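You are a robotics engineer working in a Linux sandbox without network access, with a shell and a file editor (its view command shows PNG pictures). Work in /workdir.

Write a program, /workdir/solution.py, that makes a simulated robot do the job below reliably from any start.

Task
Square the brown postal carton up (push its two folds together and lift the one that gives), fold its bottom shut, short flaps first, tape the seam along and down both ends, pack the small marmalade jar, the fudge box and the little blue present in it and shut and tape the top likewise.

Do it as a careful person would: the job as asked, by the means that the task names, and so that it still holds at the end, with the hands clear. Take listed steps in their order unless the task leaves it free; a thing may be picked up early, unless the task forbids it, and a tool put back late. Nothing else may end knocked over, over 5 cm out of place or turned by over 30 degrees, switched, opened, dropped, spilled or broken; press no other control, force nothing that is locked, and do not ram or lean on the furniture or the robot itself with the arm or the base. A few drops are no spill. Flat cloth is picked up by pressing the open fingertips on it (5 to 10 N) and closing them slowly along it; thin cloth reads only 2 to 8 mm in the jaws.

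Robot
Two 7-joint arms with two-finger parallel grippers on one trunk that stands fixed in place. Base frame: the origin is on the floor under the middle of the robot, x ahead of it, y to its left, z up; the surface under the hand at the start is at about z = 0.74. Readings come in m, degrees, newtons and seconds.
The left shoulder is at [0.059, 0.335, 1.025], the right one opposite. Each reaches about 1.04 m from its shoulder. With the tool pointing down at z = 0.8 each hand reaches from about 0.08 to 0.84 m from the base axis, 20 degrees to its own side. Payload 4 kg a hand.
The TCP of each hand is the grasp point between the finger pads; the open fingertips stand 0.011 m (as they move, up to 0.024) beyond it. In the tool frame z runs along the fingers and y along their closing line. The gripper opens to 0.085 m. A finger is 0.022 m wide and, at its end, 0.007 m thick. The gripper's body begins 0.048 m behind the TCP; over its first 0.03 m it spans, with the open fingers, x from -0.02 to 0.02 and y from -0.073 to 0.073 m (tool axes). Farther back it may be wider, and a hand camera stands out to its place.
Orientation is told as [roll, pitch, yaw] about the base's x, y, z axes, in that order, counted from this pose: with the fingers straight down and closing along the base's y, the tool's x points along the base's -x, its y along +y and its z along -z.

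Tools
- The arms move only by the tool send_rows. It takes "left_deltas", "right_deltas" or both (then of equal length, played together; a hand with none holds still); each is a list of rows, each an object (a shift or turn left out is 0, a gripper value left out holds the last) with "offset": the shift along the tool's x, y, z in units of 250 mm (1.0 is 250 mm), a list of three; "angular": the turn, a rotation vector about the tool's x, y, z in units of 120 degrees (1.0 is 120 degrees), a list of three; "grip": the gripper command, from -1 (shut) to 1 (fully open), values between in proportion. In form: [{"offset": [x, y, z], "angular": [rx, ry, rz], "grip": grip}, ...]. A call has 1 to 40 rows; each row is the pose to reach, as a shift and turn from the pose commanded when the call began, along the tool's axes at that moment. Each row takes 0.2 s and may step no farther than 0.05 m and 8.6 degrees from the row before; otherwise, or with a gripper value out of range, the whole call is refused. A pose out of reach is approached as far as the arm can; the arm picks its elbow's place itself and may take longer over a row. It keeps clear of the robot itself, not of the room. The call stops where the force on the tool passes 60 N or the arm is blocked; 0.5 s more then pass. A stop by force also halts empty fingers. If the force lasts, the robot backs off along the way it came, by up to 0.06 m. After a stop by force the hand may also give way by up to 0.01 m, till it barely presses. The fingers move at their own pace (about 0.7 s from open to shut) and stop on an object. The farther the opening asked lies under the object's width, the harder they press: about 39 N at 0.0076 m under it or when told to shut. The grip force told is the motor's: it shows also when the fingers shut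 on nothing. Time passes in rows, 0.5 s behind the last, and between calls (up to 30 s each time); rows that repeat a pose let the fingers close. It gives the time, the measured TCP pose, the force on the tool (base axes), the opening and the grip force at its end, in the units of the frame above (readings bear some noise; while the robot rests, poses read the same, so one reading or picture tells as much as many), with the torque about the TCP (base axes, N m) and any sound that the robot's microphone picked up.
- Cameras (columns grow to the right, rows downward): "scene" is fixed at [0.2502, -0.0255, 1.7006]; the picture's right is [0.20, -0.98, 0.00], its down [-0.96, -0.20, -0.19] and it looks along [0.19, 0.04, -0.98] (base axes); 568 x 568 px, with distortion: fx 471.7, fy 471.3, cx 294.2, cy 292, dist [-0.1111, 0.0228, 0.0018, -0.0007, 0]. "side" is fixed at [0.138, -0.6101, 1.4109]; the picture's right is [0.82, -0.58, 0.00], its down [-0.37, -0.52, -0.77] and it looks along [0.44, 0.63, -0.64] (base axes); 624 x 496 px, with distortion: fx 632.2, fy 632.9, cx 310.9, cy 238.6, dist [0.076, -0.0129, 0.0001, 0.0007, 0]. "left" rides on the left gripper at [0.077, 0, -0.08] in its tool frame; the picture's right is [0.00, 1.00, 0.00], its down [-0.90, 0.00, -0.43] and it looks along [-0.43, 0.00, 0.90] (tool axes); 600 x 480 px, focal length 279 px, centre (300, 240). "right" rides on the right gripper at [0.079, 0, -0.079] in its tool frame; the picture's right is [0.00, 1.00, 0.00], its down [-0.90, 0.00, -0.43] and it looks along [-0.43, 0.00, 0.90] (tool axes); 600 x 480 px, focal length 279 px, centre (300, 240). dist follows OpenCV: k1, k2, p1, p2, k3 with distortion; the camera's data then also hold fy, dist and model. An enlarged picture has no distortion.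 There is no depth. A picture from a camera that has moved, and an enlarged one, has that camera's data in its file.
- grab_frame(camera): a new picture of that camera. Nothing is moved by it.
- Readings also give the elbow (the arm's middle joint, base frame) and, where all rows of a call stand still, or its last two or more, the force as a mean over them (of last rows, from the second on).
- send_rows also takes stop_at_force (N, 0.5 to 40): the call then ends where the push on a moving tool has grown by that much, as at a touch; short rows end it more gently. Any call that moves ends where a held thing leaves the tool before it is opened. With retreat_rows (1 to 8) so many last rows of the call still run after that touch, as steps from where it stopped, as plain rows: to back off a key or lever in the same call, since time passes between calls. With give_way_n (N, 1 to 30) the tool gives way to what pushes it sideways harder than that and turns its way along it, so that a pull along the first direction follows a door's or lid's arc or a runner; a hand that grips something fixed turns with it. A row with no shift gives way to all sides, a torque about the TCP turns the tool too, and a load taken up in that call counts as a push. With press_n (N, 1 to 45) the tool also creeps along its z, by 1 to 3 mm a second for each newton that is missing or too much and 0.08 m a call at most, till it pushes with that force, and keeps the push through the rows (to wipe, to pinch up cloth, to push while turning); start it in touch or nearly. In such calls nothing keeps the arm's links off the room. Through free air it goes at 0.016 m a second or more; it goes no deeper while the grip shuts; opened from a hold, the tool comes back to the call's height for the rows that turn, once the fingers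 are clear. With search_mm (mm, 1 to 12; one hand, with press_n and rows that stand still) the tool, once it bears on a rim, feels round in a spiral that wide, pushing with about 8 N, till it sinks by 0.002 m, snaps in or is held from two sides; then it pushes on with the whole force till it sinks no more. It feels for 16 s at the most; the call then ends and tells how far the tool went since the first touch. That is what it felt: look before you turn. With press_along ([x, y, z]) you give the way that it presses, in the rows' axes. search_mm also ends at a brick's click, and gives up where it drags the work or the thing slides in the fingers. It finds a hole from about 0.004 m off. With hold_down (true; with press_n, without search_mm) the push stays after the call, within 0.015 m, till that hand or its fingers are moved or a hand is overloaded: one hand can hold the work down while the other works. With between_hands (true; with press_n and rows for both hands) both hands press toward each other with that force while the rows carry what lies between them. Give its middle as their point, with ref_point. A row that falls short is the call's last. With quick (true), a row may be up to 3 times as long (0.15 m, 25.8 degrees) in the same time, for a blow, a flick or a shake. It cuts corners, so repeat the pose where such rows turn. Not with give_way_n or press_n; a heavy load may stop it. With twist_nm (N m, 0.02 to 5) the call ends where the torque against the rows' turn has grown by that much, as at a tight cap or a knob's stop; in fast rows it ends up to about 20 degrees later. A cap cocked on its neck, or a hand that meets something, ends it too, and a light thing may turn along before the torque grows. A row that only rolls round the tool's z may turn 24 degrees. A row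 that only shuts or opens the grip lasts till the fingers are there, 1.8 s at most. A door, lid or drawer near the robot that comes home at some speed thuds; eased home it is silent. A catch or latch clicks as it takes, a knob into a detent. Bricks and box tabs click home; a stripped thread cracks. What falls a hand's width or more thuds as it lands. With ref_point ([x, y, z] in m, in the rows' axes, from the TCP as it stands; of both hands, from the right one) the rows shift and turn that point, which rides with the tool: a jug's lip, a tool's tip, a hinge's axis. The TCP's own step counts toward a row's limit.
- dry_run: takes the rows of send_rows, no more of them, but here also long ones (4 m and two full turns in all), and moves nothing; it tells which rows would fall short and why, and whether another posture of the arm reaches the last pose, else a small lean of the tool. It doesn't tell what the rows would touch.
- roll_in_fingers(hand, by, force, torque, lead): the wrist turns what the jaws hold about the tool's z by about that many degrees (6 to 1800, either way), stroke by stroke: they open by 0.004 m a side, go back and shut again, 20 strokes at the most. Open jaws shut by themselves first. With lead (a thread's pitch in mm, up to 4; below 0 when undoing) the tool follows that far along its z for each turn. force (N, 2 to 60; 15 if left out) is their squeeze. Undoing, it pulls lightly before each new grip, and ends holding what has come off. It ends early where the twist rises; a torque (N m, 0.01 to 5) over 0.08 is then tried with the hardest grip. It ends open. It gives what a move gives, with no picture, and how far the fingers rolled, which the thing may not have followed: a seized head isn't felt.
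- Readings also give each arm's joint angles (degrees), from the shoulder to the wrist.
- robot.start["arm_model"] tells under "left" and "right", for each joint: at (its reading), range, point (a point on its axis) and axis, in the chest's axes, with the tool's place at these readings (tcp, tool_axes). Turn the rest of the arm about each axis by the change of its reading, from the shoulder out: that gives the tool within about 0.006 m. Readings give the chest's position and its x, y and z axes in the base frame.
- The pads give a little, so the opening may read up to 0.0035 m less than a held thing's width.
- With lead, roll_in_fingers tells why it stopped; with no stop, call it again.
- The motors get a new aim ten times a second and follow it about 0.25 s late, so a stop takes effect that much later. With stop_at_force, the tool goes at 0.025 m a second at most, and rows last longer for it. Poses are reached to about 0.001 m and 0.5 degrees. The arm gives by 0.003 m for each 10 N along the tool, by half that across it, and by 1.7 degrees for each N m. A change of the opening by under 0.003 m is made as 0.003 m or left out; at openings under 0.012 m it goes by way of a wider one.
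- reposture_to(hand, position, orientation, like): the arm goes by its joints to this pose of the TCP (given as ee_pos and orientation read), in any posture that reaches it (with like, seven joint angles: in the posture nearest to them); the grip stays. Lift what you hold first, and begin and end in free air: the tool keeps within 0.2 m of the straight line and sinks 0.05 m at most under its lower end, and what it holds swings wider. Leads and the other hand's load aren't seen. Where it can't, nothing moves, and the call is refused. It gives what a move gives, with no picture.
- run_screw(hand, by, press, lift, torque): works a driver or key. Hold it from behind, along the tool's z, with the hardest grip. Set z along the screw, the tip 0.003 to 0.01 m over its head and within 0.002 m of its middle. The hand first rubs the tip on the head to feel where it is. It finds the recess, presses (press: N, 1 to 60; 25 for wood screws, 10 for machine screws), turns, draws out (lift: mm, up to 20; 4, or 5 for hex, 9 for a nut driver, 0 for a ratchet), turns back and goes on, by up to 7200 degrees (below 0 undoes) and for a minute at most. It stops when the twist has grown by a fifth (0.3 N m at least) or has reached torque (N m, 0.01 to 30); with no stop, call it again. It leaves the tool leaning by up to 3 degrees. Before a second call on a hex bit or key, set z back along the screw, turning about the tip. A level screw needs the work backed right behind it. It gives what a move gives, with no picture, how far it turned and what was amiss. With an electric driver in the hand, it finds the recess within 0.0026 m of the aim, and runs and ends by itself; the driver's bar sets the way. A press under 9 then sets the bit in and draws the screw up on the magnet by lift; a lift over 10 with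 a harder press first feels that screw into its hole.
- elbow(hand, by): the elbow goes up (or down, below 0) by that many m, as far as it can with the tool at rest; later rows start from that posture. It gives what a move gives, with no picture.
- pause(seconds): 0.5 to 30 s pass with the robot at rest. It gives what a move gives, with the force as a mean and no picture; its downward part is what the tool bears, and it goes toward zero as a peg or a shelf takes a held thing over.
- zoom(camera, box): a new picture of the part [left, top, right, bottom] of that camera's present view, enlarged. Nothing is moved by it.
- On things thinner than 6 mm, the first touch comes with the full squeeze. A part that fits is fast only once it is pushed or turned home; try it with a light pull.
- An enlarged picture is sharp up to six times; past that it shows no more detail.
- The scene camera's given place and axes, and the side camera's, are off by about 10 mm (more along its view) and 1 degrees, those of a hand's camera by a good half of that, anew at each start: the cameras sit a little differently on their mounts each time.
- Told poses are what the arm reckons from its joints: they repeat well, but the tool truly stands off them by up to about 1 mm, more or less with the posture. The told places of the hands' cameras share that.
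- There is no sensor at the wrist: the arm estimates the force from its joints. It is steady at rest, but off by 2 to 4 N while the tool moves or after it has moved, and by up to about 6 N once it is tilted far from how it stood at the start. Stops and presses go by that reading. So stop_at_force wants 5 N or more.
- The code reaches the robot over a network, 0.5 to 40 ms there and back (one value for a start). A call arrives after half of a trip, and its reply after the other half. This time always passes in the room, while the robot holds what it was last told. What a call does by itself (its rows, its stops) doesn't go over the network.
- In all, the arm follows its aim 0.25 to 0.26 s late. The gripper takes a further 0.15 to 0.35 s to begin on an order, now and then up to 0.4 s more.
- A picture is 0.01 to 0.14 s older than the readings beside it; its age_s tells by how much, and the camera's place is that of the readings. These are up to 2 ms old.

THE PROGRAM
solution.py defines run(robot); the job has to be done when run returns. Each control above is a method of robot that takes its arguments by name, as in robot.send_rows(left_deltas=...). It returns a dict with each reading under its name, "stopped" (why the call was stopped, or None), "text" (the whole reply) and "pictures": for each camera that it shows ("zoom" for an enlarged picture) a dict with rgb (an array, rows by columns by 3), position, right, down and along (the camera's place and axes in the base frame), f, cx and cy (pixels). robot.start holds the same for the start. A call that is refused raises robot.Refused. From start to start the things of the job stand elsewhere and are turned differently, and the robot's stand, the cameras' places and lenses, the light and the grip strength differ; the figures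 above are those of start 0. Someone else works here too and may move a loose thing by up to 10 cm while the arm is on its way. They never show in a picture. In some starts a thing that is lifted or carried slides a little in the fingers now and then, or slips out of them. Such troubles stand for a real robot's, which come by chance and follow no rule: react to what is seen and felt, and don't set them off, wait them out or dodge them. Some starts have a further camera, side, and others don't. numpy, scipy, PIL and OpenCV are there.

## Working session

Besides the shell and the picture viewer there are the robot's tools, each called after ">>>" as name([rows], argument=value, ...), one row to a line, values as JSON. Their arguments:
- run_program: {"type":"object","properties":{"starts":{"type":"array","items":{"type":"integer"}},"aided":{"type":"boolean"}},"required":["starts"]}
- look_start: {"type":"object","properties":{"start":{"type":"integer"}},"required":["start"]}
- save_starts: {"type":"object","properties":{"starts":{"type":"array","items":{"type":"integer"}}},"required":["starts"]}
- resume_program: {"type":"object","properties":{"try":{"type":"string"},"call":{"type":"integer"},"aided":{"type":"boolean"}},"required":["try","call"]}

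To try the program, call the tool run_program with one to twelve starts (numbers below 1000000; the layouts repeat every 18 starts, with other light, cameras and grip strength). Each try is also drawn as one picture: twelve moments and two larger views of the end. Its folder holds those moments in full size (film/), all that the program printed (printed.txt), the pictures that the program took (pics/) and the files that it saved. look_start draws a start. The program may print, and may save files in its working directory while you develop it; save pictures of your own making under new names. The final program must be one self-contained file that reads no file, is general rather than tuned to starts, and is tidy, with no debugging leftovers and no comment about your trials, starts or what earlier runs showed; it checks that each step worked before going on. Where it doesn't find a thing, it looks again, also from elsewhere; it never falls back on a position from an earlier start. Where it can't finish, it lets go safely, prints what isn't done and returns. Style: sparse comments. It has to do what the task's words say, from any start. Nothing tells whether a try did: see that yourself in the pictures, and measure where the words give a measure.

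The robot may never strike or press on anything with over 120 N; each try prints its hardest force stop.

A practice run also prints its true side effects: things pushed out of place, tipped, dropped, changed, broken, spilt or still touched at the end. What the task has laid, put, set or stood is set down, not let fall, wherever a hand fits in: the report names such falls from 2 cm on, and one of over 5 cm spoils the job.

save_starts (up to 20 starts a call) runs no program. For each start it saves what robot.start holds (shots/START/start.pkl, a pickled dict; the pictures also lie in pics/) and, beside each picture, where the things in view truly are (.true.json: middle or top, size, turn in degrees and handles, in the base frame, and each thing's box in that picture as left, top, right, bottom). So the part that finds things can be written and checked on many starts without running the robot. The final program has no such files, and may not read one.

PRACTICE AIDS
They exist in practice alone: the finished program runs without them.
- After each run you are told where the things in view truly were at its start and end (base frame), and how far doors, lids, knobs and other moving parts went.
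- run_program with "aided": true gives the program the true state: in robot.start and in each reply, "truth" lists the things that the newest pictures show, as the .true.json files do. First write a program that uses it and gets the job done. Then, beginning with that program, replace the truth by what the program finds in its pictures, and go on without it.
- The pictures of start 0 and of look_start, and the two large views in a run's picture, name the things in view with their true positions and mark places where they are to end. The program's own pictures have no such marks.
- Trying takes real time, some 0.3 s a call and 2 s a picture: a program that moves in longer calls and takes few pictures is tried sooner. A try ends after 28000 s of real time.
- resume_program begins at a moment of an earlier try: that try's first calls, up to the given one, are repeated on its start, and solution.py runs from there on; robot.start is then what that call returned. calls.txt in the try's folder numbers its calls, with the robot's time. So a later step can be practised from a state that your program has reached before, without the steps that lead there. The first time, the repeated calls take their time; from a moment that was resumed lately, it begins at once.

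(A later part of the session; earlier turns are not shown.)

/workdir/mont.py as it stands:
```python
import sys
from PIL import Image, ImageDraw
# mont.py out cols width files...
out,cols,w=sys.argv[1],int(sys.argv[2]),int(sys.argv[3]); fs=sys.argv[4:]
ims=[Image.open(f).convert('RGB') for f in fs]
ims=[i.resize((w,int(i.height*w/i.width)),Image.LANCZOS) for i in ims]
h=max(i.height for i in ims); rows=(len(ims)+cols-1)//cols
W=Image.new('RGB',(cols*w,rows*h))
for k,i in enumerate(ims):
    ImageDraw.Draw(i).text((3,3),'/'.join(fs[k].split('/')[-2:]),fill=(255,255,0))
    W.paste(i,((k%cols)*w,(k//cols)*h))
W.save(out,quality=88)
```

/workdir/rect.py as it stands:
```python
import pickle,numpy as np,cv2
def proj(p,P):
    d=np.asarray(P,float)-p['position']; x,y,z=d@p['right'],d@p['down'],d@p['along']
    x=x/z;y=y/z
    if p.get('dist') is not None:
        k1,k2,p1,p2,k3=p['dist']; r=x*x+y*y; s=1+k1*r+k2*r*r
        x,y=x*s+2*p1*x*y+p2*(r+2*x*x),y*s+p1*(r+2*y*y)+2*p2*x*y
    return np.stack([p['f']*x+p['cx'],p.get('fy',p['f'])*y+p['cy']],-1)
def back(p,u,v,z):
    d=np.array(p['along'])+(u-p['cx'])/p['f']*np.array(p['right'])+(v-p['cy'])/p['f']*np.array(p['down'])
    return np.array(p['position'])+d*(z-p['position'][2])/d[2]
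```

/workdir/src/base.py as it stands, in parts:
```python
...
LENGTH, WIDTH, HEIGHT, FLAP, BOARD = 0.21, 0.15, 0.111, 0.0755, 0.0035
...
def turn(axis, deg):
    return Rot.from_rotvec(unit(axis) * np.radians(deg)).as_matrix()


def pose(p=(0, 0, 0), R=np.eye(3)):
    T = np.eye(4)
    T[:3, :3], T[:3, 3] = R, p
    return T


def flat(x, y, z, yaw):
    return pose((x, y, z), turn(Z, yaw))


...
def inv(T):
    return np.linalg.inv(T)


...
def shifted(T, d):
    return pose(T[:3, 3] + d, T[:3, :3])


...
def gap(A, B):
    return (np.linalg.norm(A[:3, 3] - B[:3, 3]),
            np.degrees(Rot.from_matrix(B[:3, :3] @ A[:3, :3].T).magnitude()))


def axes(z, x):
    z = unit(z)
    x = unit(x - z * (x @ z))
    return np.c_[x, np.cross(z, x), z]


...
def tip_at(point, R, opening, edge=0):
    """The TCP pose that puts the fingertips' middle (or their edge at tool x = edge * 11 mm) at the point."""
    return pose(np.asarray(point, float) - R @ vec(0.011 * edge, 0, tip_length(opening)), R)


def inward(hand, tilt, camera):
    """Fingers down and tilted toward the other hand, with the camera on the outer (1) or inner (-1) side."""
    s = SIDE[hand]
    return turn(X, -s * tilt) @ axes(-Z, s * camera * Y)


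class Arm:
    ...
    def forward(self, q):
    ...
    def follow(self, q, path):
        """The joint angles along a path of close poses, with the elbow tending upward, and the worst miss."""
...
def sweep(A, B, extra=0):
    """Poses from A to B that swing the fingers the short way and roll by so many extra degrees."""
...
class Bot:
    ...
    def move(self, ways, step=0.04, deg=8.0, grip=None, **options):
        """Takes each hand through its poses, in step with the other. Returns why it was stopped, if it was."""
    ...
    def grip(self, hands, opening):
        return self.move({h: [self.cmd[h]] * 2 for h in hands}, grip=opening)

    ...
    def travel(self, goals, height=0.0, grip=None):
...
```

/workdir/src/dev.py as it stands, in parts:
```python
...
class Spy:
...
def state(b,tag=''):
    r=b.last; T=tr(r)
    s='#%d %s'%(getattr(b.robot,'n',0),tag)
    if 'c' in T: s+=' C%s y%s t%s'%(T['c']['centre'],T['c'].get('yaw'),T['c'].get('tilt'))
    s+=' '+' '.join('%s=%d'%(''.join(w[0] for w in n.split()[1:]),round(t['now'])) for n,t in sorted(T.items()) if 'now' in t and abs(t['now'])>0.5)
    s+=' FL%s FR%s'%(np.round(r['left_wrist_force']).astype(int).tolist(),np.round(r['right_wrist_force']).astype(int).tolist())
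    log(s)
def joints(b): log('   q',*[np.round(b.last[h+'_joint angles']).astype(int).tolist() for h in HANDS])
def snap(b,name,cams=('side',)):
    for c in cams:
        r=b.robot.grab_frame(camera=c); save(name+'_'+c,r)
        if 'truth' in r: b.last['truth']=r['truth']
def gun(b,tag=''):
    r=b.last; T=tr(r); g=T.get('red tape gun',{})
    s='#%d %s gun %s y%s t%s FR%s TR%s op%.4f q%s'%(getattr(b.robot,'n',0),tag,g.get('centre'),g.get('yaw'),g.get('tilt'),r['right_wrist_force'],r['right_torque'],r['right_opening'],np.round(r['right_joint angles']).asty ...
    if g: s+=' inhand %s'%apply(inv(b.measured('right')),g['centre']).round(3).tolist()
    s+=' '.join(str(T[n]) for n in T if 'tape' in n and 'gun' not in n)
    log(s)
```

View /workdir/v/a.jpg

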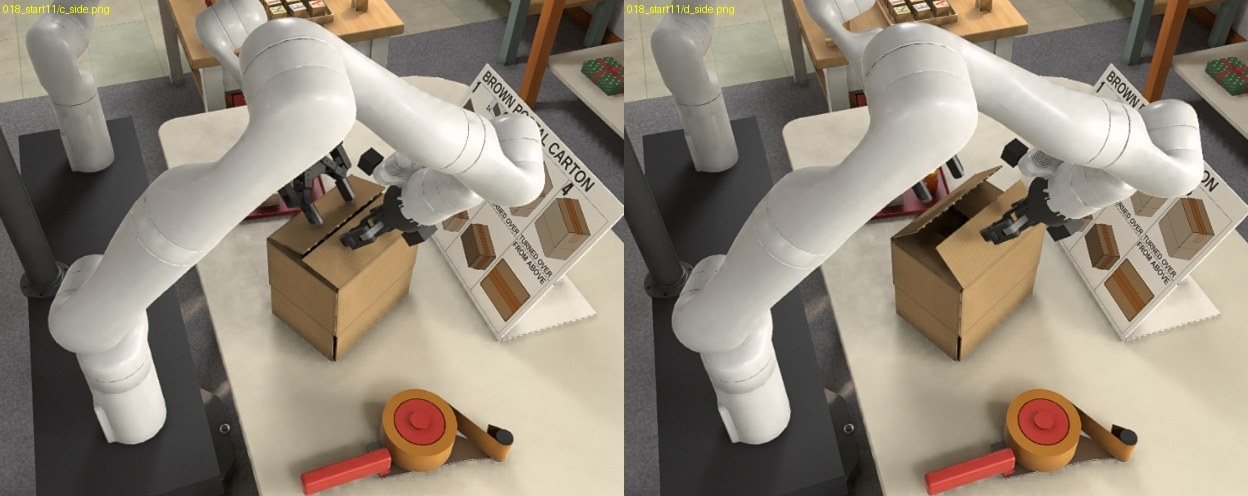

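```bash
cd /workdir; sed -n '/^def run/,$p' runs/010_start11/solution.py; sed -n '/^def run/,$p' runs/011_start11/solution.py; cat runs/010_start11/log.txt; tail -2 runs/018_start11/calls.txt; ls runs/010_start11 runs/011_start11; python3 mont.py v/a.jpg 3 500 runs/011*/*_side.png runs/011*/*_right.png
```

```text
def run(robot):
    b=Bot(robot)
    G0=pose((0.562,-0.561,0.769))
    H=pose((-0.185,0.034,0.004),tool(-Z,X))
    T=G0@H
    up=lambda T,h: pose(T[:3,3]+h*Z,T[:3,:3])
    b.move(right=[pose((0.4,-0.5,1.0),turn(Z,-a)@DOWN) for a in (90,180)],grip={'right':0.06})
    snap(b,'s',('scene',))
    b.move(right=[up(T,0.08)]); b.move(right=T,step=0.015); gun(b)
    b.move(right=[T]*3,grip={'right':0}); gun(b)
    b.move(right=up(T,0.03),step=0.005); gun(b)
    b.move(right=up(T,0.3)); gun(b); snap(b,'a')
    def G(x,z,lean,y=-0.28):
        return pose((x,y,z),turn(Y,-lean)@np.c_[-Z,X,-Y])@H
    b.move(right=pose((0.45,-0.35,1.1),turn(Z,-270)@DOWN)); gun(b)
    b.move(right=G(0.5,0.85,0)); gun(b); snap(b,'b')
    RL=tool(turn(X,-45)@-Z,-Y)
    b.move(left=[pose((0.42,0.1,1.0),turn(Z,90)@DOWN),tip((0.42,-0.12,0.77),RL,0.085)])
    b.move(left=tip((0.42,-0.12,0.745),RL,0.085),step=0.003); state(b)
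    b.move(right=G(0.5,0.77,0)); gun(b); snap(b,'c',('left',))
    b.move(right=G(0.5,0.75,0),step=0.001,stop_at_force=8); gun(b); snap(b,'d',('left',))
    z=(b.cmd['right']@np.linalg.inv(H))[2,3]-0.002; log(z)
    for x in (0.5,0.49,0.47,0.44,0.40):
        b.move(right=G(x,z,0),step=0.005); gun(b,x)
    snap(b,'e',('left','side'))
    for dz in (0.005,0.02,0.04):
        b.move(right=G(0.4-dz,z+dz,0),step=0.005); gun(b,dz)
    snap(b,'f',('left','side')); state(b)
def run(robot):
    b=Bot(robot)
    H=np.linalg.inv(pose((0.158,0.034,0.1174),turn(Y,-38)@np.diag([1.,-1,-1])))
    def G(x,z,lean,y=-0.24):
        return pose((x,y,z),turn(Y,-lean)@np.c_[-Z,X,-Y])@H
    b.move(right=G(0.5,0.85,0)); gun(b); snap(b,'b')
    RL=tool(turn(X,-65)@-Z,-Y)
    b.move(left=[pose((0.42,0.1,1.0),turn(Z,90)@DOWN),tip((0.41,-0.12,0.77),RL,0.085)])
    b.move(left=tip((0.41,-0.12,0.757),RL,0.085),step=0.003); state(b)
    b.move(right=G(0.5,0.78,0)); gun(b); snap(b,'c',('left',))
    b.move(right=G(0.5,0.75,0),step=0.001,stop_at_force=8); gun(b); snap(b,'d',('left',))
    z=(b.cmd['right']@np.linalg.inv(H))[2,3]-0.002; log(z)
    for x in (0.5,0.49,0.47,0.44,0.42):
        b.move(right=G(x,z,0),step=0.005); gun(b,x)
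    snap(b,'e',('left','side'))
    for dz in (0.005,0.02,0.04):
        b.move(right=G(0.42-dz,z+dz,0),step=0.005); gun(b,dz)
    snap(b,'f',('left','side')); state(b)
    for l in (-10,-20,-30,-40):
        b.move(right=G(0.38,z+0.04-l/2000,l),step=0.005,deg=2); gun(b,l)
        snap(b,'g%d'%-l,('left',))
 t=8.9 gun [0.42, -0.51, 0.769] y0.0 t0 h[[0.326, -0.527, 0.769]] FR[0.9, -0.8, 0.9] TR[0.24, -0.02, -0.14] op0.0604 ff0.1 q[-40, 36, -10, 120, 14, 25, 18] inhand [0.044, -0.016, 0.003] []
 t=10.9 gun [0.42, -0.509, 0.769] y0.0 t0 h[[0.326, -0.526, 0.769]] FR[0.9, -1.2, 0.7] TR[0.19, -0.12, -0.24] op0.0220 ff22.8 q[-40, 36, -10, 120, 14, 25, 18] inhand [0.044, -0.017, 0.003] []
 t=12.6 gun [0.422, -0.509, 0.793] y0.0 t10 h[[0.33, -0.526, 0.809]] FR[1.7, 0.0, -1.3] TR[0.05, 0.24, -0.02] op0.0220 ff22.7 q[-41, 32, -12, 119, 13, 30, 20] inhand [0.045, -0.017, 0.01] []
 t=14.6 gun [0.423, -0.509, 1.043] y0.0 t38 h[[0.349, -0.527, 1.1]] FR[1.0, -0.5, -5.4] TR[0.11, 0.36, -0.1] op0.0220 ff22.8 q[-46, 10, -16, 91, 3, 80, 29] inhand [0.047, -0.018, 0.03] []
 t=17.6 gun [0.467, -0.396, 1.07] y-89.0 t38 h[[0.449, -0.322, 1.127]] FR[-0.1, -0.6, -4.1] TR[0.46, -0.02, -0.11] op0.0220 ff22.4 q[-19, 12, -20, 84, 4, 85, -90] inhand [0.046, -0.017, 0.03] []
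 t=20.5 gun [0.551, -0.255, 0.989] y90.0 t127 h[[0.533, -0.311, 1.063]] FR[-1.8, -2.3, -0.9] TR[-0.77, -0.11, -0.5] op0.0220 ff22.8 q[-46, 58, -30, 85, -52, 92, -46] inhand [0.046, -0.017, 0.03] []
 t=27.5 C[0.4, -0.115, 0.742] y-90.0 t0 bbf=0 btf=0 bw=178 fbf=0 ftf=0 lbf=0 ltf=0 lw=2 rtf=0 rw=2 FL[-0.2, 4.2, 27.8] FR[-0.6, -1.5, -2.2]
 t=28.4 gun [0.55, -0.253, 0.909] y90.0 t128 h[[0.533, -0.311, 0.983]] FR[-1.6, -2.5, -1.4] TR[-0.54, -0.27, -0.53] op0.0220 ff22.6 q[-44, 66, -27, 85, -50, 89, -39] inhand [0.046, -0.017, 0.031] []
 t=33.0 gun [0.55, -0.253, 0.889] y90.0 t128 h[[0.533, -0.311, 0.963]] FR[0.5, -3.2, -2.6] TR[-0.48, -0.22, -0.13] op0.0220 ff22.9 q[-44, 69, -26, 84, -49, 88, -38] inhand [0.046, -0.017, 0.031] []
0.748
0.5 t=33.8 gun [0.551, -0.254, 0.887] y90.0 t128 h[[0.533, -0.311, 0.961]] FR[-0.6, -3.7, -1.8] TR[-0.56, -0.24, -0.26] op0.0220 ff23.1 q[-44, 69, -26, 84, -49, 89, -38] inhand [0.046, -0.017, 0.03] []
0.49 t=34.7 gun [0.541, -0.254, 0.887] y90.0 t128 h[[0.523, -0.311, 0.961]] FR[-0.4, -4.1, -1.5] TR[-0.58, -0.2, -0.23] op0.0220 ff22.3 q[-45, 68, -26, 86, -49, 88, -36] inhand [0.046, -0.018, 0.03] []
0.47 t=36.0 gun [0.521, -0.254, 0.887] y90.0 t128 h[[0.503, -0.311, 0.961]] FR[-0.9, -2.4, -3.1] TR[-0.32, -0.17, -0.31] op0.0220 ff22.6 q[-46, 67, -26, 90, -48, 87, -34] inhand [0.046, -0.018, 0.03] []
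0.44 t=37.7 gun [0.49, -0.254, 0.887] y90.0 t128 h[[0.473, -0.311, 0.961]] FR[-1.1, -1.4, -2.6] TR[-0.47, -0.16, -0.38] op0.0220 ff22.7 q[-48, 66, -25, 95, -47, 86, -31] inhand [0.046, -0.017, 0.03] []
0.4 t=39.8 gun [0.45, -0.254, 0.887] y90.0 t128 h[[0.433, -0.311, 0.961]] FR[-1.5, -1.7, -2.6] TR[-0.46, -0.13, -0.43] op0.0220 ff22.6 q[-52, 64, -25, 102, -45, 84, -27] inhand [0.046, -0.017, 0.03] []
0.005 t=40.8 gun [0.446, -0.254, 0.892] y90.0 t128 h[[0.429, -0.311, 0.966]] FR[0.4, -4.1, -2.3] TR[-0.5, -0.19, -0.21] op0.0220 ff22.6 q[-52, 63, -25, 103, -45, 84, -26] inhand [0.046, -0.017, 0.03] []
0.02 t=42.3 gun [0.43, -0.254, 0.907] y90.0 t128 h[[0.413, -0.311, 0.981]] FR[-1.4, -1.1, -3.9] TR[-0.3, -0.12, -0.46] op0.0220 ff22.8 q[-54, 61, -25, 106, -45, 84, -26] inhand [0.046, -0.017, 0.03] []
0.04 t=44.0 gun [0.411, -0.253, 0.927] y90.0 t128 h[[0.393, -0.311, 1.001]] FR[-0.5, -2.5, -2.7] TR[-0.41, -0.17, -0.3] op0.0220 ff22.6 q[-56, 57, -25, 110, -45, 85, -26] inhand [0.046, -0.018, 0.031] []
 t=44.0 bbf=0 btf=0 bw=178 fbf=0 ftf=0 lbf=0 ltf=0 lw=2 FL[0.7, 2.3, 27.1] FR[-0.5, -2.5, -2.7]
82 148.9 s grab_frame
83 148.9 s grab_frame
runs/010_start11:
a_side.pkl
a_side.png
b_side.pkl
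b_side.png
c_left.pkl
c_left.png
calls.txt
d_left.pkl
d_left.png
e_left.pkl
e_left.png
e_side.pkl
e_side.png
f_left.pkl
f_left.png
f_side.pkl
f_side.png
film
film.png
log.txt
pics
printed.txt
s_scene.pkl
s_scene.png
solution.py

runs/011_start11:
b_side.pkl
b_side.png
c_left.pkl
c_left.png
calls.txt
d_left.pkl
d_left.png
e_left.pkl
e_left.png
e_side.pkl
e_side.png
f_left.pkl
f_left.png
f_side.pkl
f_side.png
film
film.png
g10_left.pkl
g10_left.png
g20_left.pkl
g20_left.png
g30_left.pkl
g30_left.png
g40_left.pkl
g40_left.png
log.txt
pics
printed.txt
solution.pyTraceback (most recent call last):
  File "/workdir/mont.py", line 5, in <module>
    ims=[Image.open(f).convert('RGB') for f in fs]
         ~~~~~~~~~~^^^
    fp = builtins.open(filename, "rb")
FileNotFoundError: [Errno 2] No such file or directory: 'runs/011*/*_right.png'
```

View /workdir/v/a.jpg

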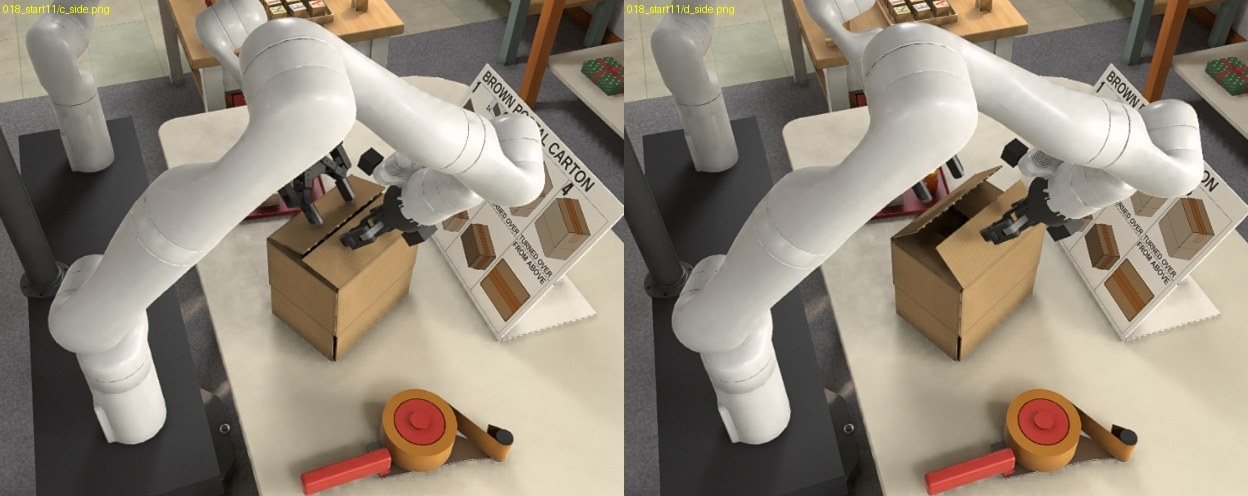

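```bash
cd /workdir; python3 mont.py v/a.jpg 3 500 runs/011*/{b_side,e_side,d_left,e_left,f_left,g40_left}.png; cat runs/011*/log.txt | cut -c1-150
```

```text
 t=22.0 gun [0.551, -0.24, 0.991] y94.0 t91 h[[0.534, -0.241, 1.085]] FR[-1.0, -2.1, -4.5] TR[0.2, -0.24, -0.29] op0.0220 ff22.8 q[-32, 34, -22, 86, -
 t=28.6 C[0.4, -0.115, 0.742] y-90.0 t0 bbf=0 btf=0 bw=178 fbf=0 ftf=0 lbf=0 ltf=0 lw=2 rtf=0 rw=2 FL[1.9, -1.2, 8.2] FR[0.5, -2.5, -2.2]
 t=29.5 gun [0.551, -0.238, 0.921] y100.0 t91 h[[0.533, -0.24, 1.015]] FR[1.2, -1.8, -3.3] TR[0.09, 0.02, -0.07] op0.0220 ff22.9 q[-31, 39, -22, 91, -
 t=34.1 gun [0.55, -0.237, 0.906] y113.0 t91 h[[0.533, -0.238, 0.999]] FR[1.3, -1.9, -0.5] TR[-0.14, 0.0, 0.0] op0.0220 ff23.0 q[-31, 40, -21, 92, -40
0.7621
0.5 t=34.8 gun [0.551, -0.239, 0.906] y126.0 t90 h[[0.534, -0.24, 0.999]] FR[1.6, -0.5, 3.8] TR[-0.05, 0.19, 0.06] op0.0220 ff23.2 q[-31, 40, -21, 92,
0.49 t=35.8 gun [0.542, -0.241, 0.906] y91.0 t90 h[[0.525, -0.241, 0.999]] FR[1.7, -1.2, 5.1] TR[-0.01, 0.11, 0.01] op0.0220 ff22.3 q[-31, 39, -21, 94
0.47 t=37.1 gun [0.522, -0.241, 0.906] y101.0 t90 h[[0.505, -0.241, 0.999]] FR[0.0, -2.7, 5.3] TR[0.17, -0.14, -0.27] op0.0220 ff22.7 q[-33, 37, -21, 
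0.44 t=38.8 gun [0.492, -0.24, 0.906] y107.0 t90 h[[0.475, -0.241, 1.0]] FR[0.8, -1.5, 6.1] TR[0.1, 0.0, -0.17] op0.0220 ff22.4 q[-35, 35, -22, 104, -
0.42 t=40.1 gun [0.472, -0.241, 0.906] y109.0 t90 h[[0.455, -0.241, 1.0]] FR[2.6, -0.4, 8.0] TR[-0.05, 0.16, 0.01] op0.0220 ff22.9 q[-36, 33, -22, 107
0.005 t=41.1 gun [0.467, -0.241, 0.908] y76.0 t90 h[[0.449, -0.241, 1.001]] FR[1.7, -2.3, -3.4] TR[0.21, 0.0, 0.04] op0.0220 ff22.1 q[-37, 32, -22, 10
0.02 t=42.6 gun [0.451, -0.24, 0.923] y67.0 t90 h[[0.434, -0.24, 1.017]] FR[0.6, -2.2, -2.8] TR[0.07, 0.05, -0.08] op0.0220 ff22.8 q[-38, 29, -22, 110
0.04 t=44.3 gun [0.431, -0.24, 0.943] y73.0 t90 h[[0.414, -0.24, 1.037]] FR[0.8, -1.2, -2.5] TR[0.04, 0.0, -0.07] op0.0220 ff22.2 q[-40, 25, -22, 112,
 t=44.3 bbf=0 btf=0 bw=178 fbf=0 ftf=0 lbf=0 ltf=0 lw=2 rbf=0 rtf=0 rw=2 FL[1.5, -1.7, 2.3] FR[0.8, -1.2, -2.5]
-10 t=46.3 gun [0.456, -0.24, 0.937] y180.0 t90 h[[0.455, -0.24, 1.032]] FR[0.5, -2.3, -2.8] TR[0.08, -0.12, -0.07] op0.0220 ff22.9 q[-33, 32, -20, 10
-20 t=48.2 gun [0.477, -0.24, 0.927] y-180.0 t90 h[[0.492, -0.24, 1.021]] FR[0.6, -1.2, -2.6] TR[-0.04, -0.25, -0.05] op0.0220 ff22.6 q[-28, 40, -17, 
-30 t=50.2 gun [0.496, -0.24, 0.914] y-180.0 t90 h[[0.528, -0.24, 1.003]] FR[-1.8, -2.7, -2.3] TR[0.04, -0.58, -0.44] op0.0220 ff22.8 q[-24, 48, -17, 
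-40 t=52.1 gun [0.511, -0.24, 0.897] y-180.0 t90 h[[0.557, -0.24, 0.98]] FR[-0.3, -1.2, -1.6] TR[-0.22, -0.54, -0.24] op0.0220 ff23.1 q[-21, 57, -15, 
```

View /workdir/v/a.jpg

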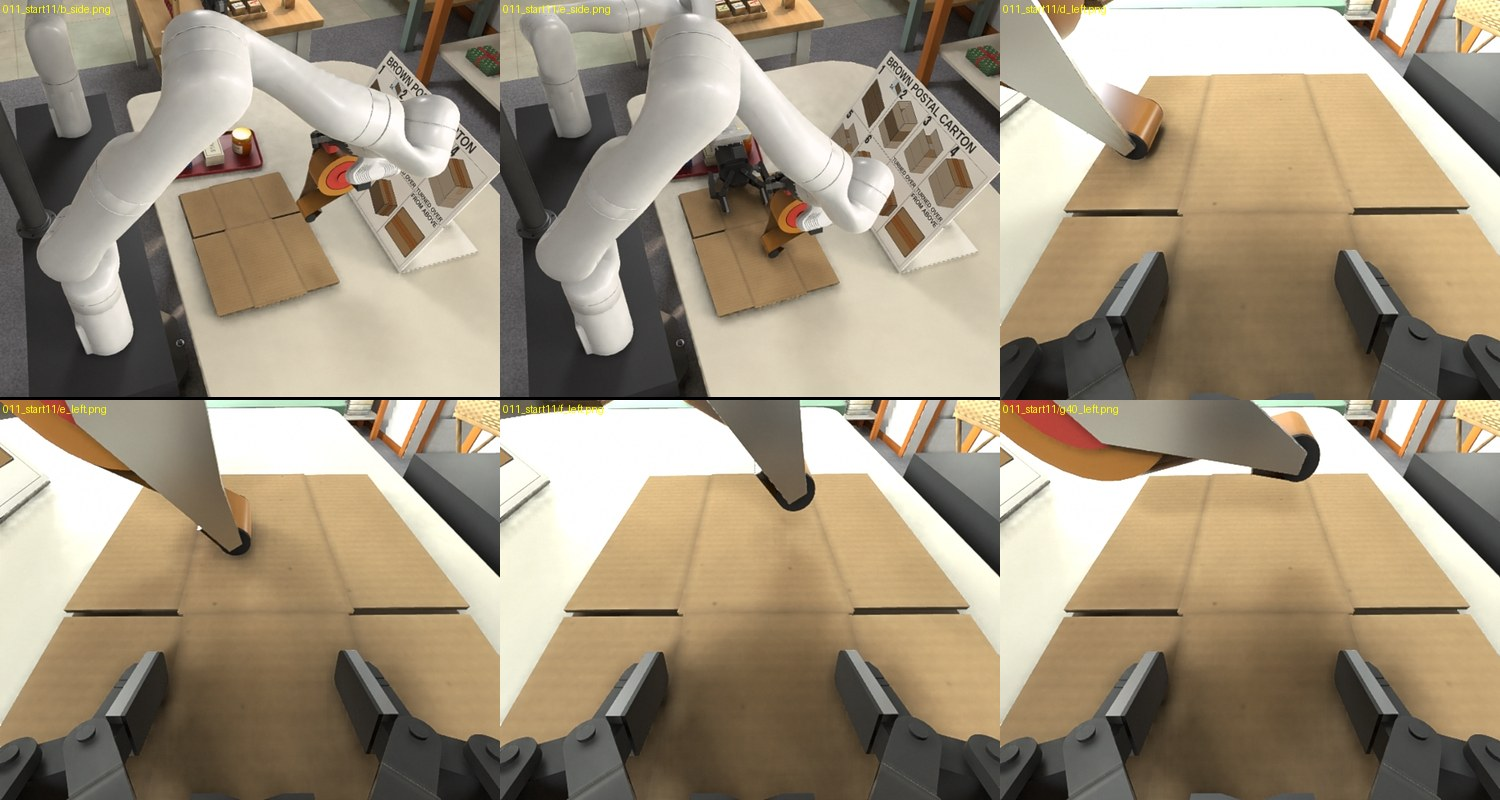

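```bash
cd /workdir; cat > src/x1.py <<'E'

def run(robot):
    b=Bot(Spy(robot))
    snap(b,'s',('scene',)); joints(b)
    top=FLAP+HEIGHT+BOARD
    F=flat(0.4415,-0.2145,0.74,30)
    def hold(x,z,w=0.05): return F@tip_at((x,0,top+z),turn(Z,60)@inward('left',25,-1),w,-1)
    G0=pose((0.562,-0.561,0.769))
    T=G0@pose((-0.185,0.034,0.004),axes(-Z,X))
    b.travel({'right':shifted(T,0.08*Z)},1.06,grip=0.06); joints(b)
    b.travel({'left':hold(-0.045,0.07)},1.03,grip=0.05); joints(b)
    for z in (0.04,0.02,0.005,0,-0.004):
        b.move({'left':hold(-0.045,z)},step=0.006); state(b,z)
    snap(b,'a',('left','side'))
    b.move({'right':T},step=0.015); b.grip(['right'],0); gun(b)
    b.move({'right':shifted(T,0.03*Z)},step=0.005); gun(b)
    b.move({'right':shifted(T,0.3*Z)}); gun(b)
    H=inv(pose((0.158,0.034,0.1174),turn(Y,-38)@np.diag([1.,-1,-1])))
    def G(x,z,lean,y=0): return F@pose((x,y,top+z),turn(Y,-lean)@np.c_[-Z,X,-Y])@H
    b.travel({'right':G(0.13,0.05,0,-0.15)},1.15); gun(b)
    b.move({'right':G(0.14,0.03,0)}); snap(b,'b',('left','right','side')); gun(b); state(b)
E
cat src/base.py src/dev.py src/x1.py > solution.py
```

```text
(no output)
```

>>> resume_program(try="018_start11", call=83, aided=true)

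```text
start 11: the program crashed; ended at 177 s after 18 calls; force stops 0; side effects: parcel back bottom is still touched; parcel front bottom is still touched; parcel gun is still touched; picture: runs/019_start11/film.png
truly, at the start (base frame, m): brown postal carton middle [0.4, -0.115, 0.742], turned -90.0 degrees; small marmalade jar middle [0.466, 0.098, 0.772], turned -97.0 degrees; brown postal carton inside top [0.35, -0.115, 0.818], turned -90.0 degrees; fudge box middle [0.387, 0.108, 0.76], turned -94.0 degrees; little blue present middle [0.308, 0.118, 0.762], turned -99.0 degrees; brown postal carton back top flap middle [0.494, -0.265, 0.751], turned to 0.0 degrees (shut 90.0, open 0.0); brown postal carton right top flap middle [0.49, -0.295, 0.744], turned to -0.0 degrees (shut 90.0, open 0.0); brown postal carton back wall middle [0.4, -0.265, 0.751], turned to 178.0 degrees (shut 90.0, open 0.0); brown postal carton right wall middle [0.4, -0.295, 0.744], turned to 2.0 degrees (shut 90.0, open 0.0); red present tray middle [0.387, 0.108, 0.746], turned -97.0 degrees; brown postal carton front top flap middle [0.494, -0.115, 0.742], turned to 0.0 degrees (shut 90.0, open 0.0); brown postal carton left top flap middle [0.49, -0.085, 0.748], turned to 0.0 degrees (shut 90.0, open 0.0); brown postal carton back bottom flap middle [0.306, -0.265, 0.751], turned to 0.0 degrees (shut 90.0, open 0.0); brown postal carton left wall middle [0.4, -0.085, 0.748], turned to 2.0 degrees (shut 90.0, open 0.0); brown postal carton right bottom flap middle [0.31, -0.295, 0.744], turned to -0.0 degrees (shut 90.0, open 0.0); carton leaflet middle [0.76, -0.17, 0.873], turned -90.0 degrees
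truly, at the end (base frame, m): brown postal carton middle [0.406, -0.146, 0.871], turned -150.0 degrees; small marmalade jar middle [0.466, 0.098, 0.772], turned -97.0 degrees; brown postal carton inside top [0.444, -0.212, 0.921], turned -150.0 degrees; fudge box middle [0.387, 0.108, 0.76], turned -94.0 degrees; little blue present middle [0.308, 0.118, 0.762], turned -99.0 degrees; brown postal carton right bottom flap middle [0.382, -0.25, 0.916], turned to 101.2 degrees (shut 90.0, open 0.0); brown postal carton back bottom flap middle [0.458, -0.249, 0.929], turned to 86.6 degrees (shut 90.0, open 0.0); brown postal carton front bottom flap middle [0.425, -0.179, 0.929], turned to 87.1 degrees (shut 90.0, open 0.0); red tape gun middle [0.561, -0.242, 1.123], turned -10.0 degrees; brown postal carton right wall middle [0.349, -0.267, 0.871], turned to 87.4 degrees (shut 90.0, open 0.0); brown postal carton back wall middle [0.477, -0.282, 0.871], turned to 92.6 degrees (shut 90.0, open 0.0); brown postal carton left bottom flap middle [0.501, -0.178, 0.914], turned to 103.2 degrees (shut 90.0, open 0.0); brown postal carton left wall middle [0.534, -0.161, 0.871], turned to 87.4 degrees (shut 90.0, open 0.0); brown postal carton right top flap middle [0.349, -0.267, 0.782], turned to 0.0 degrees (shut 90.0, open 0.0); brown postal carton back top flap middle [0.476, -0.282, 0.778], turned to 1.2 degrees (shut 90.0, open 0.0); brown postal carton front top flap middle [0.407, -0.146, 0.778], turned to 0.8 degrees (shut 90.0, open 0.0)
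truly, parts that move: brown postal carton back top flap turns from 90 (shut) to 0 (open) degrees: 0 at the start, 0 to 1.9 on the way, 1.2 at the end; brown postal carton right top flap turns from 90 (shut) to 0 (open) degrees: -0 at the start, -0 to -0 on the way, 0 at the end; brown postal carton back wall turns from 90 (shut) to 0 (open) degrees: 178 at the start, 92.2 to 178 on the way, 92.6 at the end; brown postal carton right wall turns from 90 (shut) to 0 (open) degrees: 2 at the start, 2 to 87.8 on the way, 87.4 at the end; brown postal carton front top flap turns from 90 (shut) to 0 (open) degrees: 0 at the start, 0 to 1.1 on the way, 0.8 at the end; brown postal carton left top flap turns from 90 (shut) to 0 (open) degrees: 0 at the start, 0 to 0 on the way, -0 at the end; brown postal carton back bottom flap turns from 90 (shut) to 0 (open) degrees: 0 at the start, 0 to 86.6 on the way, 86.6 at the end; brown postal carton left wall turns from 90 (shut) to 0 (open) degrees: 2 at the start, 2 to 87.8 on the way, 87.4 at the end
Traceback (most recent call last):
  File "solution.py", line 339, in run
    b.travel({'right':G(0.13,0.05,0,-0.15)},1.15); gun(b)
    ~~~~~~~~^^^^^^^^^^^^^^^^^^^^^^^^^^^^^^^^^^^^^
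  File "solution.py", line 273, in travel
    why = self.move(ways, step=0.048, deg=8.5, grip=grip)
  File "solution.py", line 240, in move
    raise Trouble("a pose is out of reach: " + short)
<run_path>.Trouble: a pose is out of reach: row 1 (row 1: joint 6 at its end (1 is at the shoulder); short by 0.036 m and 2.0 degrees)
```

```bash
cd /workdir; cat runs/019*/log.txt runs/019*/printed.txt; python3 mont.py v/a.jpg 3 500 runs/019*/[ab]_*.png; tail -1 runs/019*/calls.txt
```

```text
   q [23, 26, -38, 106, 43, 16, -30] [-26, 38, -23, 80, -18, 88, 128]
   q [23, 26, -38, 106, 43, 16, -30] [-28, 25, 6, 117, -4, 39, 36]
   q [62, 46, -20, 49, 38, 82, -79] [-28, 25, 6, 117, -4, 39, 36]
#4 0.04 C[0.406, -0.146, 0.871] y-150.0 t90 bbf=52 btf=2 bw=93 fbf=52 lbf=103 lw=87 rbf=101 rw=87 FL[0, 1, 6] FR[1, 0, 1]
#5 0.02 C[0.406, -0.146, 0.871] y-150.0 t90 bbf=65 btf=2 bw=93 fbf=66 lbf=103 lw=87 rbf=101 rw=87 FL[0, 2, 7] FR[1, 0, 1]
#6 0.005 C[0.406, -0.146, 0.871] y-150.0 t90 bbf=77 btf=1 bw=93 fbf=78 ftf=1 lbf=103 lw=87 rbf=101 rw=87 FL[0, 2, 10] FR[1, 0, 1]
#7 0 C[0.406, -0.146, 0.871] y-150.0 t90 bbf=81 btf=1 bw=93 fbf=82 ftf=1 lbf=103 lw=87 rbf=101 rw=87 FL[0, 2, 11] FR[1, 0, 1]
#8 -0.004 C[0.406, -0.146, 0.871] y-150.0 t90 bbf=85 btf=1 bw=93 fbf=85 ftf=1 lbf=103 lw=87 rbf=101 rw=87 FL[1, 2, 13] FR[1, 0, 1]
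#12  gun [0.42, -0.509, 0.769] y0.0 t0 FR[-0.1, -1.1, 1.1] TR[0.11, -0.18, -0.25] op0.0220 q[-29, 35, 4, 121, -6, 24, 38] inhand [0.044, -0.017, 0.004]
#13  gun [0.422, -0.509, 0.792] y0.0 t10 FR[1.4, 0.8, -5.0] TR[-0.1, 0.25, -0.14] op0.0220 q[-28, 31, 5, 119, -5, 30, 37] inhand [0.045, -0.018, 0.01]
#14  gun [0.422, -0.51, 1.043] y0.0 t38 FR[-1.0, 0.4, -3.0] TR[-0.08, 0.03, -0.02] op0.0220 q[-25, 9, 9, 92, -1, 80, 34] inhand [0.046, -0.018, 0.029]
   #15  !right hand out of reach, approached as far as the arm can:row 14 (row 14: joint 6 at its end (1 is at the shoulder); short by 0.038 m and 2.0 degrees)
   #16  !right hand out of reach, approached as far as the arm can:row 1 (row 1: joint 6 at its end (1 is at the shoulder); short by 0.037 m and 2.0 degrees)
   #17  !right hand out of reach, approached as far as the arm can:row 1 (row 1: joint 6 at its end (1 is at the shoulder); short by 0.037 m and 2.0 degrees)
   #18  !right hand out of reach, approached as far as the arm can:row 1 (row 1: joint 6 at its end (1 is at the shoulder); short by 0.036 m and 2.0 degrees)
Traceback (most recent call last):
  File "solution.py", line 339, in run
    b.travel({'right':G(0.13,0.05,0,-0.15)},1.15); gun(b)
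    ~~~~~~~~^^^^^^^^^^^^^^^^^^^^^^^^^^^^^^^^^^^^^
  File "solution.py", line 273, in travel
    why = self.move(ways, step=0.048, deg=8.5, grip=grip)
  File "solution.py", line 240, in move
    raise Trouble("a pose is out of reach: " + short)
<run_path>.Trouble: a pose is out of reach: row 1 (row 1: joint 6 at its end (1 is at the shoulder); short by 0.036 m and 2.0 degrees)
101 177.5 s send_rows
```

View /workdir/v/a.jpg

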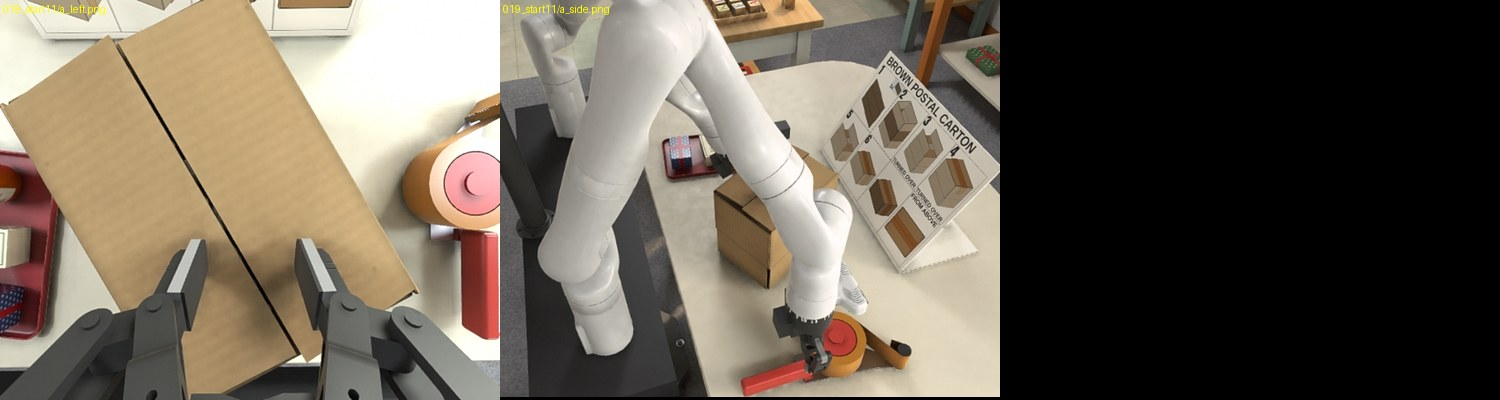

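```bash
cd /workdir; cat > t1.py <<'E'
exec(open('src/base.py').read())
import pickle,time
s=pickle.load(open('shots/11/start.pkl','rb'))
class R: start=s
b=Bot(R)
def ik(h,T,q=None):
    a=b.arms[h]
    if q is None:
        q0=np.array([0,25,0,90,0,65,0.]); T0=a.forward(q0)[0]; qq,m=a.follow(q0,sweep(T0,T)+[T]*6)
    else: qq,m=a.follow(q,sweep(a.forward(q)[0],T)+[T]*3)
    q=qq[-1]; return q,gap(a.forward(q)[0],T)[0]
E
cat > t2.py <<'E'
exec(open('t1.py').read())
for beta in (38,15):
  H=pose((-0.185,0.034,0.004),turn(Y,-beta)@axes(-Z,X))
  for c in ((0.44,-0.21),(0.44,-0.08)):
   for al in (15,0,-20,-45,-70,-90):
    out=''
    for top in (0.19,0.118):
      F=flat(*c,0.74,al)
      def G(x,z,lean,y=0): return F@pose((x,y,top+z),turn(Y,-lean)@np.c_[-Z,X,-Y])@H
      Q=[];q=None;M=0
      for k in ((.13,-.055,-25),(.13,.02,-10),(0,.012,10),(-.12,.02,40),(-.13,-.06,65)):
        q,m=ik('right',G(*k),q);Q.append(q);M=max(M,m)
      Q=np.array(Q)
      out+=' | '+' '.join('q%d %4d..%4d'%(j+1,Q[:,j].min(),Q[:,j].max()) for j in (3,4,5,6))+' m%.3f'%M
    print(beta,c,'%4d'%al,out)
E
python3 t2.py
```

```text
38 (0.44, -0.21)   15  | q4 -146.. -16 q5 -165.. -66 q6   98.. 133 q7 -172..-117 m0.043 | q4   17.. 145 q5  -51.. -23 q6   59.. 117 q7  -95..  76 m0.029
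38 (0.44, -0.21)    0  | q4    9.. 163 q5  -55..  -4 q6   54.. 118 q7 -111..  89 m0.000 | q4   24.. 162 q5  -52.. -16 q6   27.. 109 q7  -98..  90 m0.000
38 (0.44, -0.21)  -20  | q4   53.. 164 q5  -59.. -51 q6   68..  96 q7  -97.. -50 m0.000 | q4   58.. 195 q5  -98.. -51 q6   48..  90 q7  -90..  15 m0.000
38 (0.44, -0.21)  -45  | q4   85.. 134 q5  -62.. -52 q6   34..  77 q7 -127.. -84 m0.000 | q4   90.. 143 q5 -150.. -59 q6  -15..  72 q7  -81.. -47 m0.000
38 (0.44, -0.21)  -70  | q4  101.. 128 q5  -67.. -39 q6   25..  63 q7 -157.. -83 m0.000 | q4  101.. 139 q5  -74.. -56 q6    4..  70 q7 -156.. -68 m0.000
38 (0.44, -0.21)  -90  | q4   72.. 135 q5  -76.. -42 q6   36..  87 q7  192.. 281 m0.000 | q4   72.. 141 q5  -90.. -50 q6   24..  88 q7  188.. 305 m0.000
38 (0.44, -0.08)   15  | q4 -175.. -15 q5 -156.. -62 q6   38.. 128 q7 -195..-121 m0.057 | q4   22.. 174 q5  -97.. -51 q6   30.. 107 q7 -100.. 178 m0.037
38 (0.44, -0.08)    0  | q4   22.. 180 q5  -87.. -52 q6   55.. 105 q7 -111..   0 m0.013 | q4   32.. 178 q5 -117.. -52 q6   51..  99 q7 -101..  -8 m0.011
38 (0.44, -0.08)  -20  | q4   63.. 147 q5  -66.. -54 q6  -19..  84 q7 -124.. -76 m0.000 | q4   68.. 149 q5 -182.. -56 q6   12..  79 q7  -91..  -1 m0.000
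38 (0.44, -0.08)  -45  | q4   98.. 123 q5  -65.. -18 q6   19..  65 q7 -169.. -91 m0.000 | q4  102.. 134 q5 -100.. -67 q6  -88..  60 q7  -95.. -61 m0.000
38 (0.44, -0.08)  -70  | q4   71.. 127 q5  -81.. -19 q6   22..  71 q7 -179.. -82 m0.000 | q4   72.. 133 q5 -113.. -82 q6  -89..  49 q7  -94.. -60 m0.000
38 (0.44, -0.08)  -90  | q4   23.. 147 q5  -97.. -36 q6   26.. 107 q7  169.. 279 m0.000 | q4   24.. 156 q5 -126..-105 q6 -107..  48 q7  251.. 318 m0.000
15 (0.44, -0.21)   15  | q4    9.. 136 q5  -74.. -21 q6   82.. 118 q7 -108..  66 m0.000 | q4   15.. 134 q5  -70.. -22 q6   71.. 116 q7  -99..  70 m0.000
15 (0.44, -0.21)    0  | q4   44.. 156 q5  -69.. -24 q6   59.. 105 q7  -91..  76 m0.000 | q4   46.. 152 q5  -67.. -29 q6   45.. 103 q7  -84..  85 m0.000
15 (0.44, -0.21)  -20  | q4   72.. 180 q5  -73.. -51 q6  -33..  99 q7  -79.. 116 m0.026 | q4   73.. 176 q5 -145.. -56 q6   41..  89 q7  -71.. 250 m0.000
15 (0.44, -0.21)  -45  | q4  102.. 156 q5 -144.. -81 q6   31..  79 q7  -64.. -29 m0.000 | q4  104.. 170 q5 -263.. -83 q6   70..  87 q7  -54..  24 m0.000
15 (0.44, -0.21)  -70  | q4  123.. 151 q5 -177.. -95 q6   -9..  73 q7  -52.. -24 m0.000 | q4  123.. 163 q5 -267..-100 q6   63..  83 q7  -32..  65 m0.000
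15 (0.44, -0.21)  -90  | q4   97.. 155 q5 -163..-108 q6  -35..  75 q7  304.. 331 m0.000 | q4   97.. 161 q5 -276..-113 q6   68..  86 q7  340.. 447 m0.000
15 (0.44, -0.08)   15  | q4   18.. 157 q5  -74.. -44 q6   61.. 107 q7 -106..  85 m0.000 | q4   21.. 154 q5  -72.. -52 q6   51.. 105 q7  -98..  99 m0.000
15 (0.44, -0.08)    0  | q4   53.. 185 q5 -111.. -71 q6   52..  94 q7  -89.. 203 m0.046 | q4   54.. 180 q5 -122.. -72 q6   68..  92 q7  -82.. 223 m0.002
15 (0.44, -0.08)  -20  | q4   83.. 178 q5 -154.. -79 q6   46.. 111 q7  -75..  13 m0.001 | q4   84.. 180 q5 -244.. -81 q6   69.. 115 q7  -67..  39 m0.003
15 (0.44, -0.08)  -45  | q4  116.. 144 q5 -254.. -95 q6   40..  93 q7  -56..  74 m0.000 | q4  117.. 153 q5 -254.. -99 q6   60..  86 q7  -44..  56 m0.000
15 (0.44, -0.08)  -70  | q4   98.. 147 q5 -315..-120 q6   27..  71 q7  -44.. 119 m0.000 | q4   97.. 152 q5 -269..-124 q6   62..  83 q7  -21..  87 m0.000
15 (0.44, -0.08)  -90  | q4   67.. 175 q5 -337..-156 q6   25.. 102 q7  345.. 501 m0.000 | q4  178.. 294 q5   33..  59 q6 -241..-139 q7  171.. 205 m0.022
```

```bash
cd /workdir; python3 -c "
from rect import *
p=pickle.load(open('runs/018_start11/c_side.pkl','rb'))
for k in ('position','right','down','along'): p[k]=np.array(p[k])
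print(p['position'])
for uv in ((25,275),(45,270),(130,415),(85,160),(215,440),(110,120)): print(uv,back(p,*uv,0.74).round(3))
for z in (0.74,0.9,1.0,1.1): print(z,proj(p,(0.0,0,z)).round(),proj(p,(-0.02,0,z)).round())
"
python3 mont.py v/a.jpg 4 400 shots/{1,2,3,4,5,6,7,8,9,10,12,13,14,15,16,17}/pics/000_side.png 2>/dev/null || (ls shots/*/pics/000_side.png; python3 mont.py v/a.jpg 4 400 $(ls shots/*/pics/000_side.png | head -8))
```

```text
[ 0.1402 -0.9353  1.6988]
(25, 275) [-0.114  0.011  0.74 ]
(45, 270) [-0.078  0.012  0.74 ]
(130, 415) [ 0.034 -0.341  0.74 ]
(85, 160) [0.022 0.317 0.74 ]
(215, 440) [ 0.152 -0.423  0.74 ]
(110, 120) [0.091 0.449 0.74 ]
0.74 [ 86. 265.] [ 75. 268.]
0.9 [ 63. 203.] [ 51. 205.]
1.0 [ 46. 157.] [ 33. 160.]
1.1 [ 27. 104.] [ 12. 107.]
```

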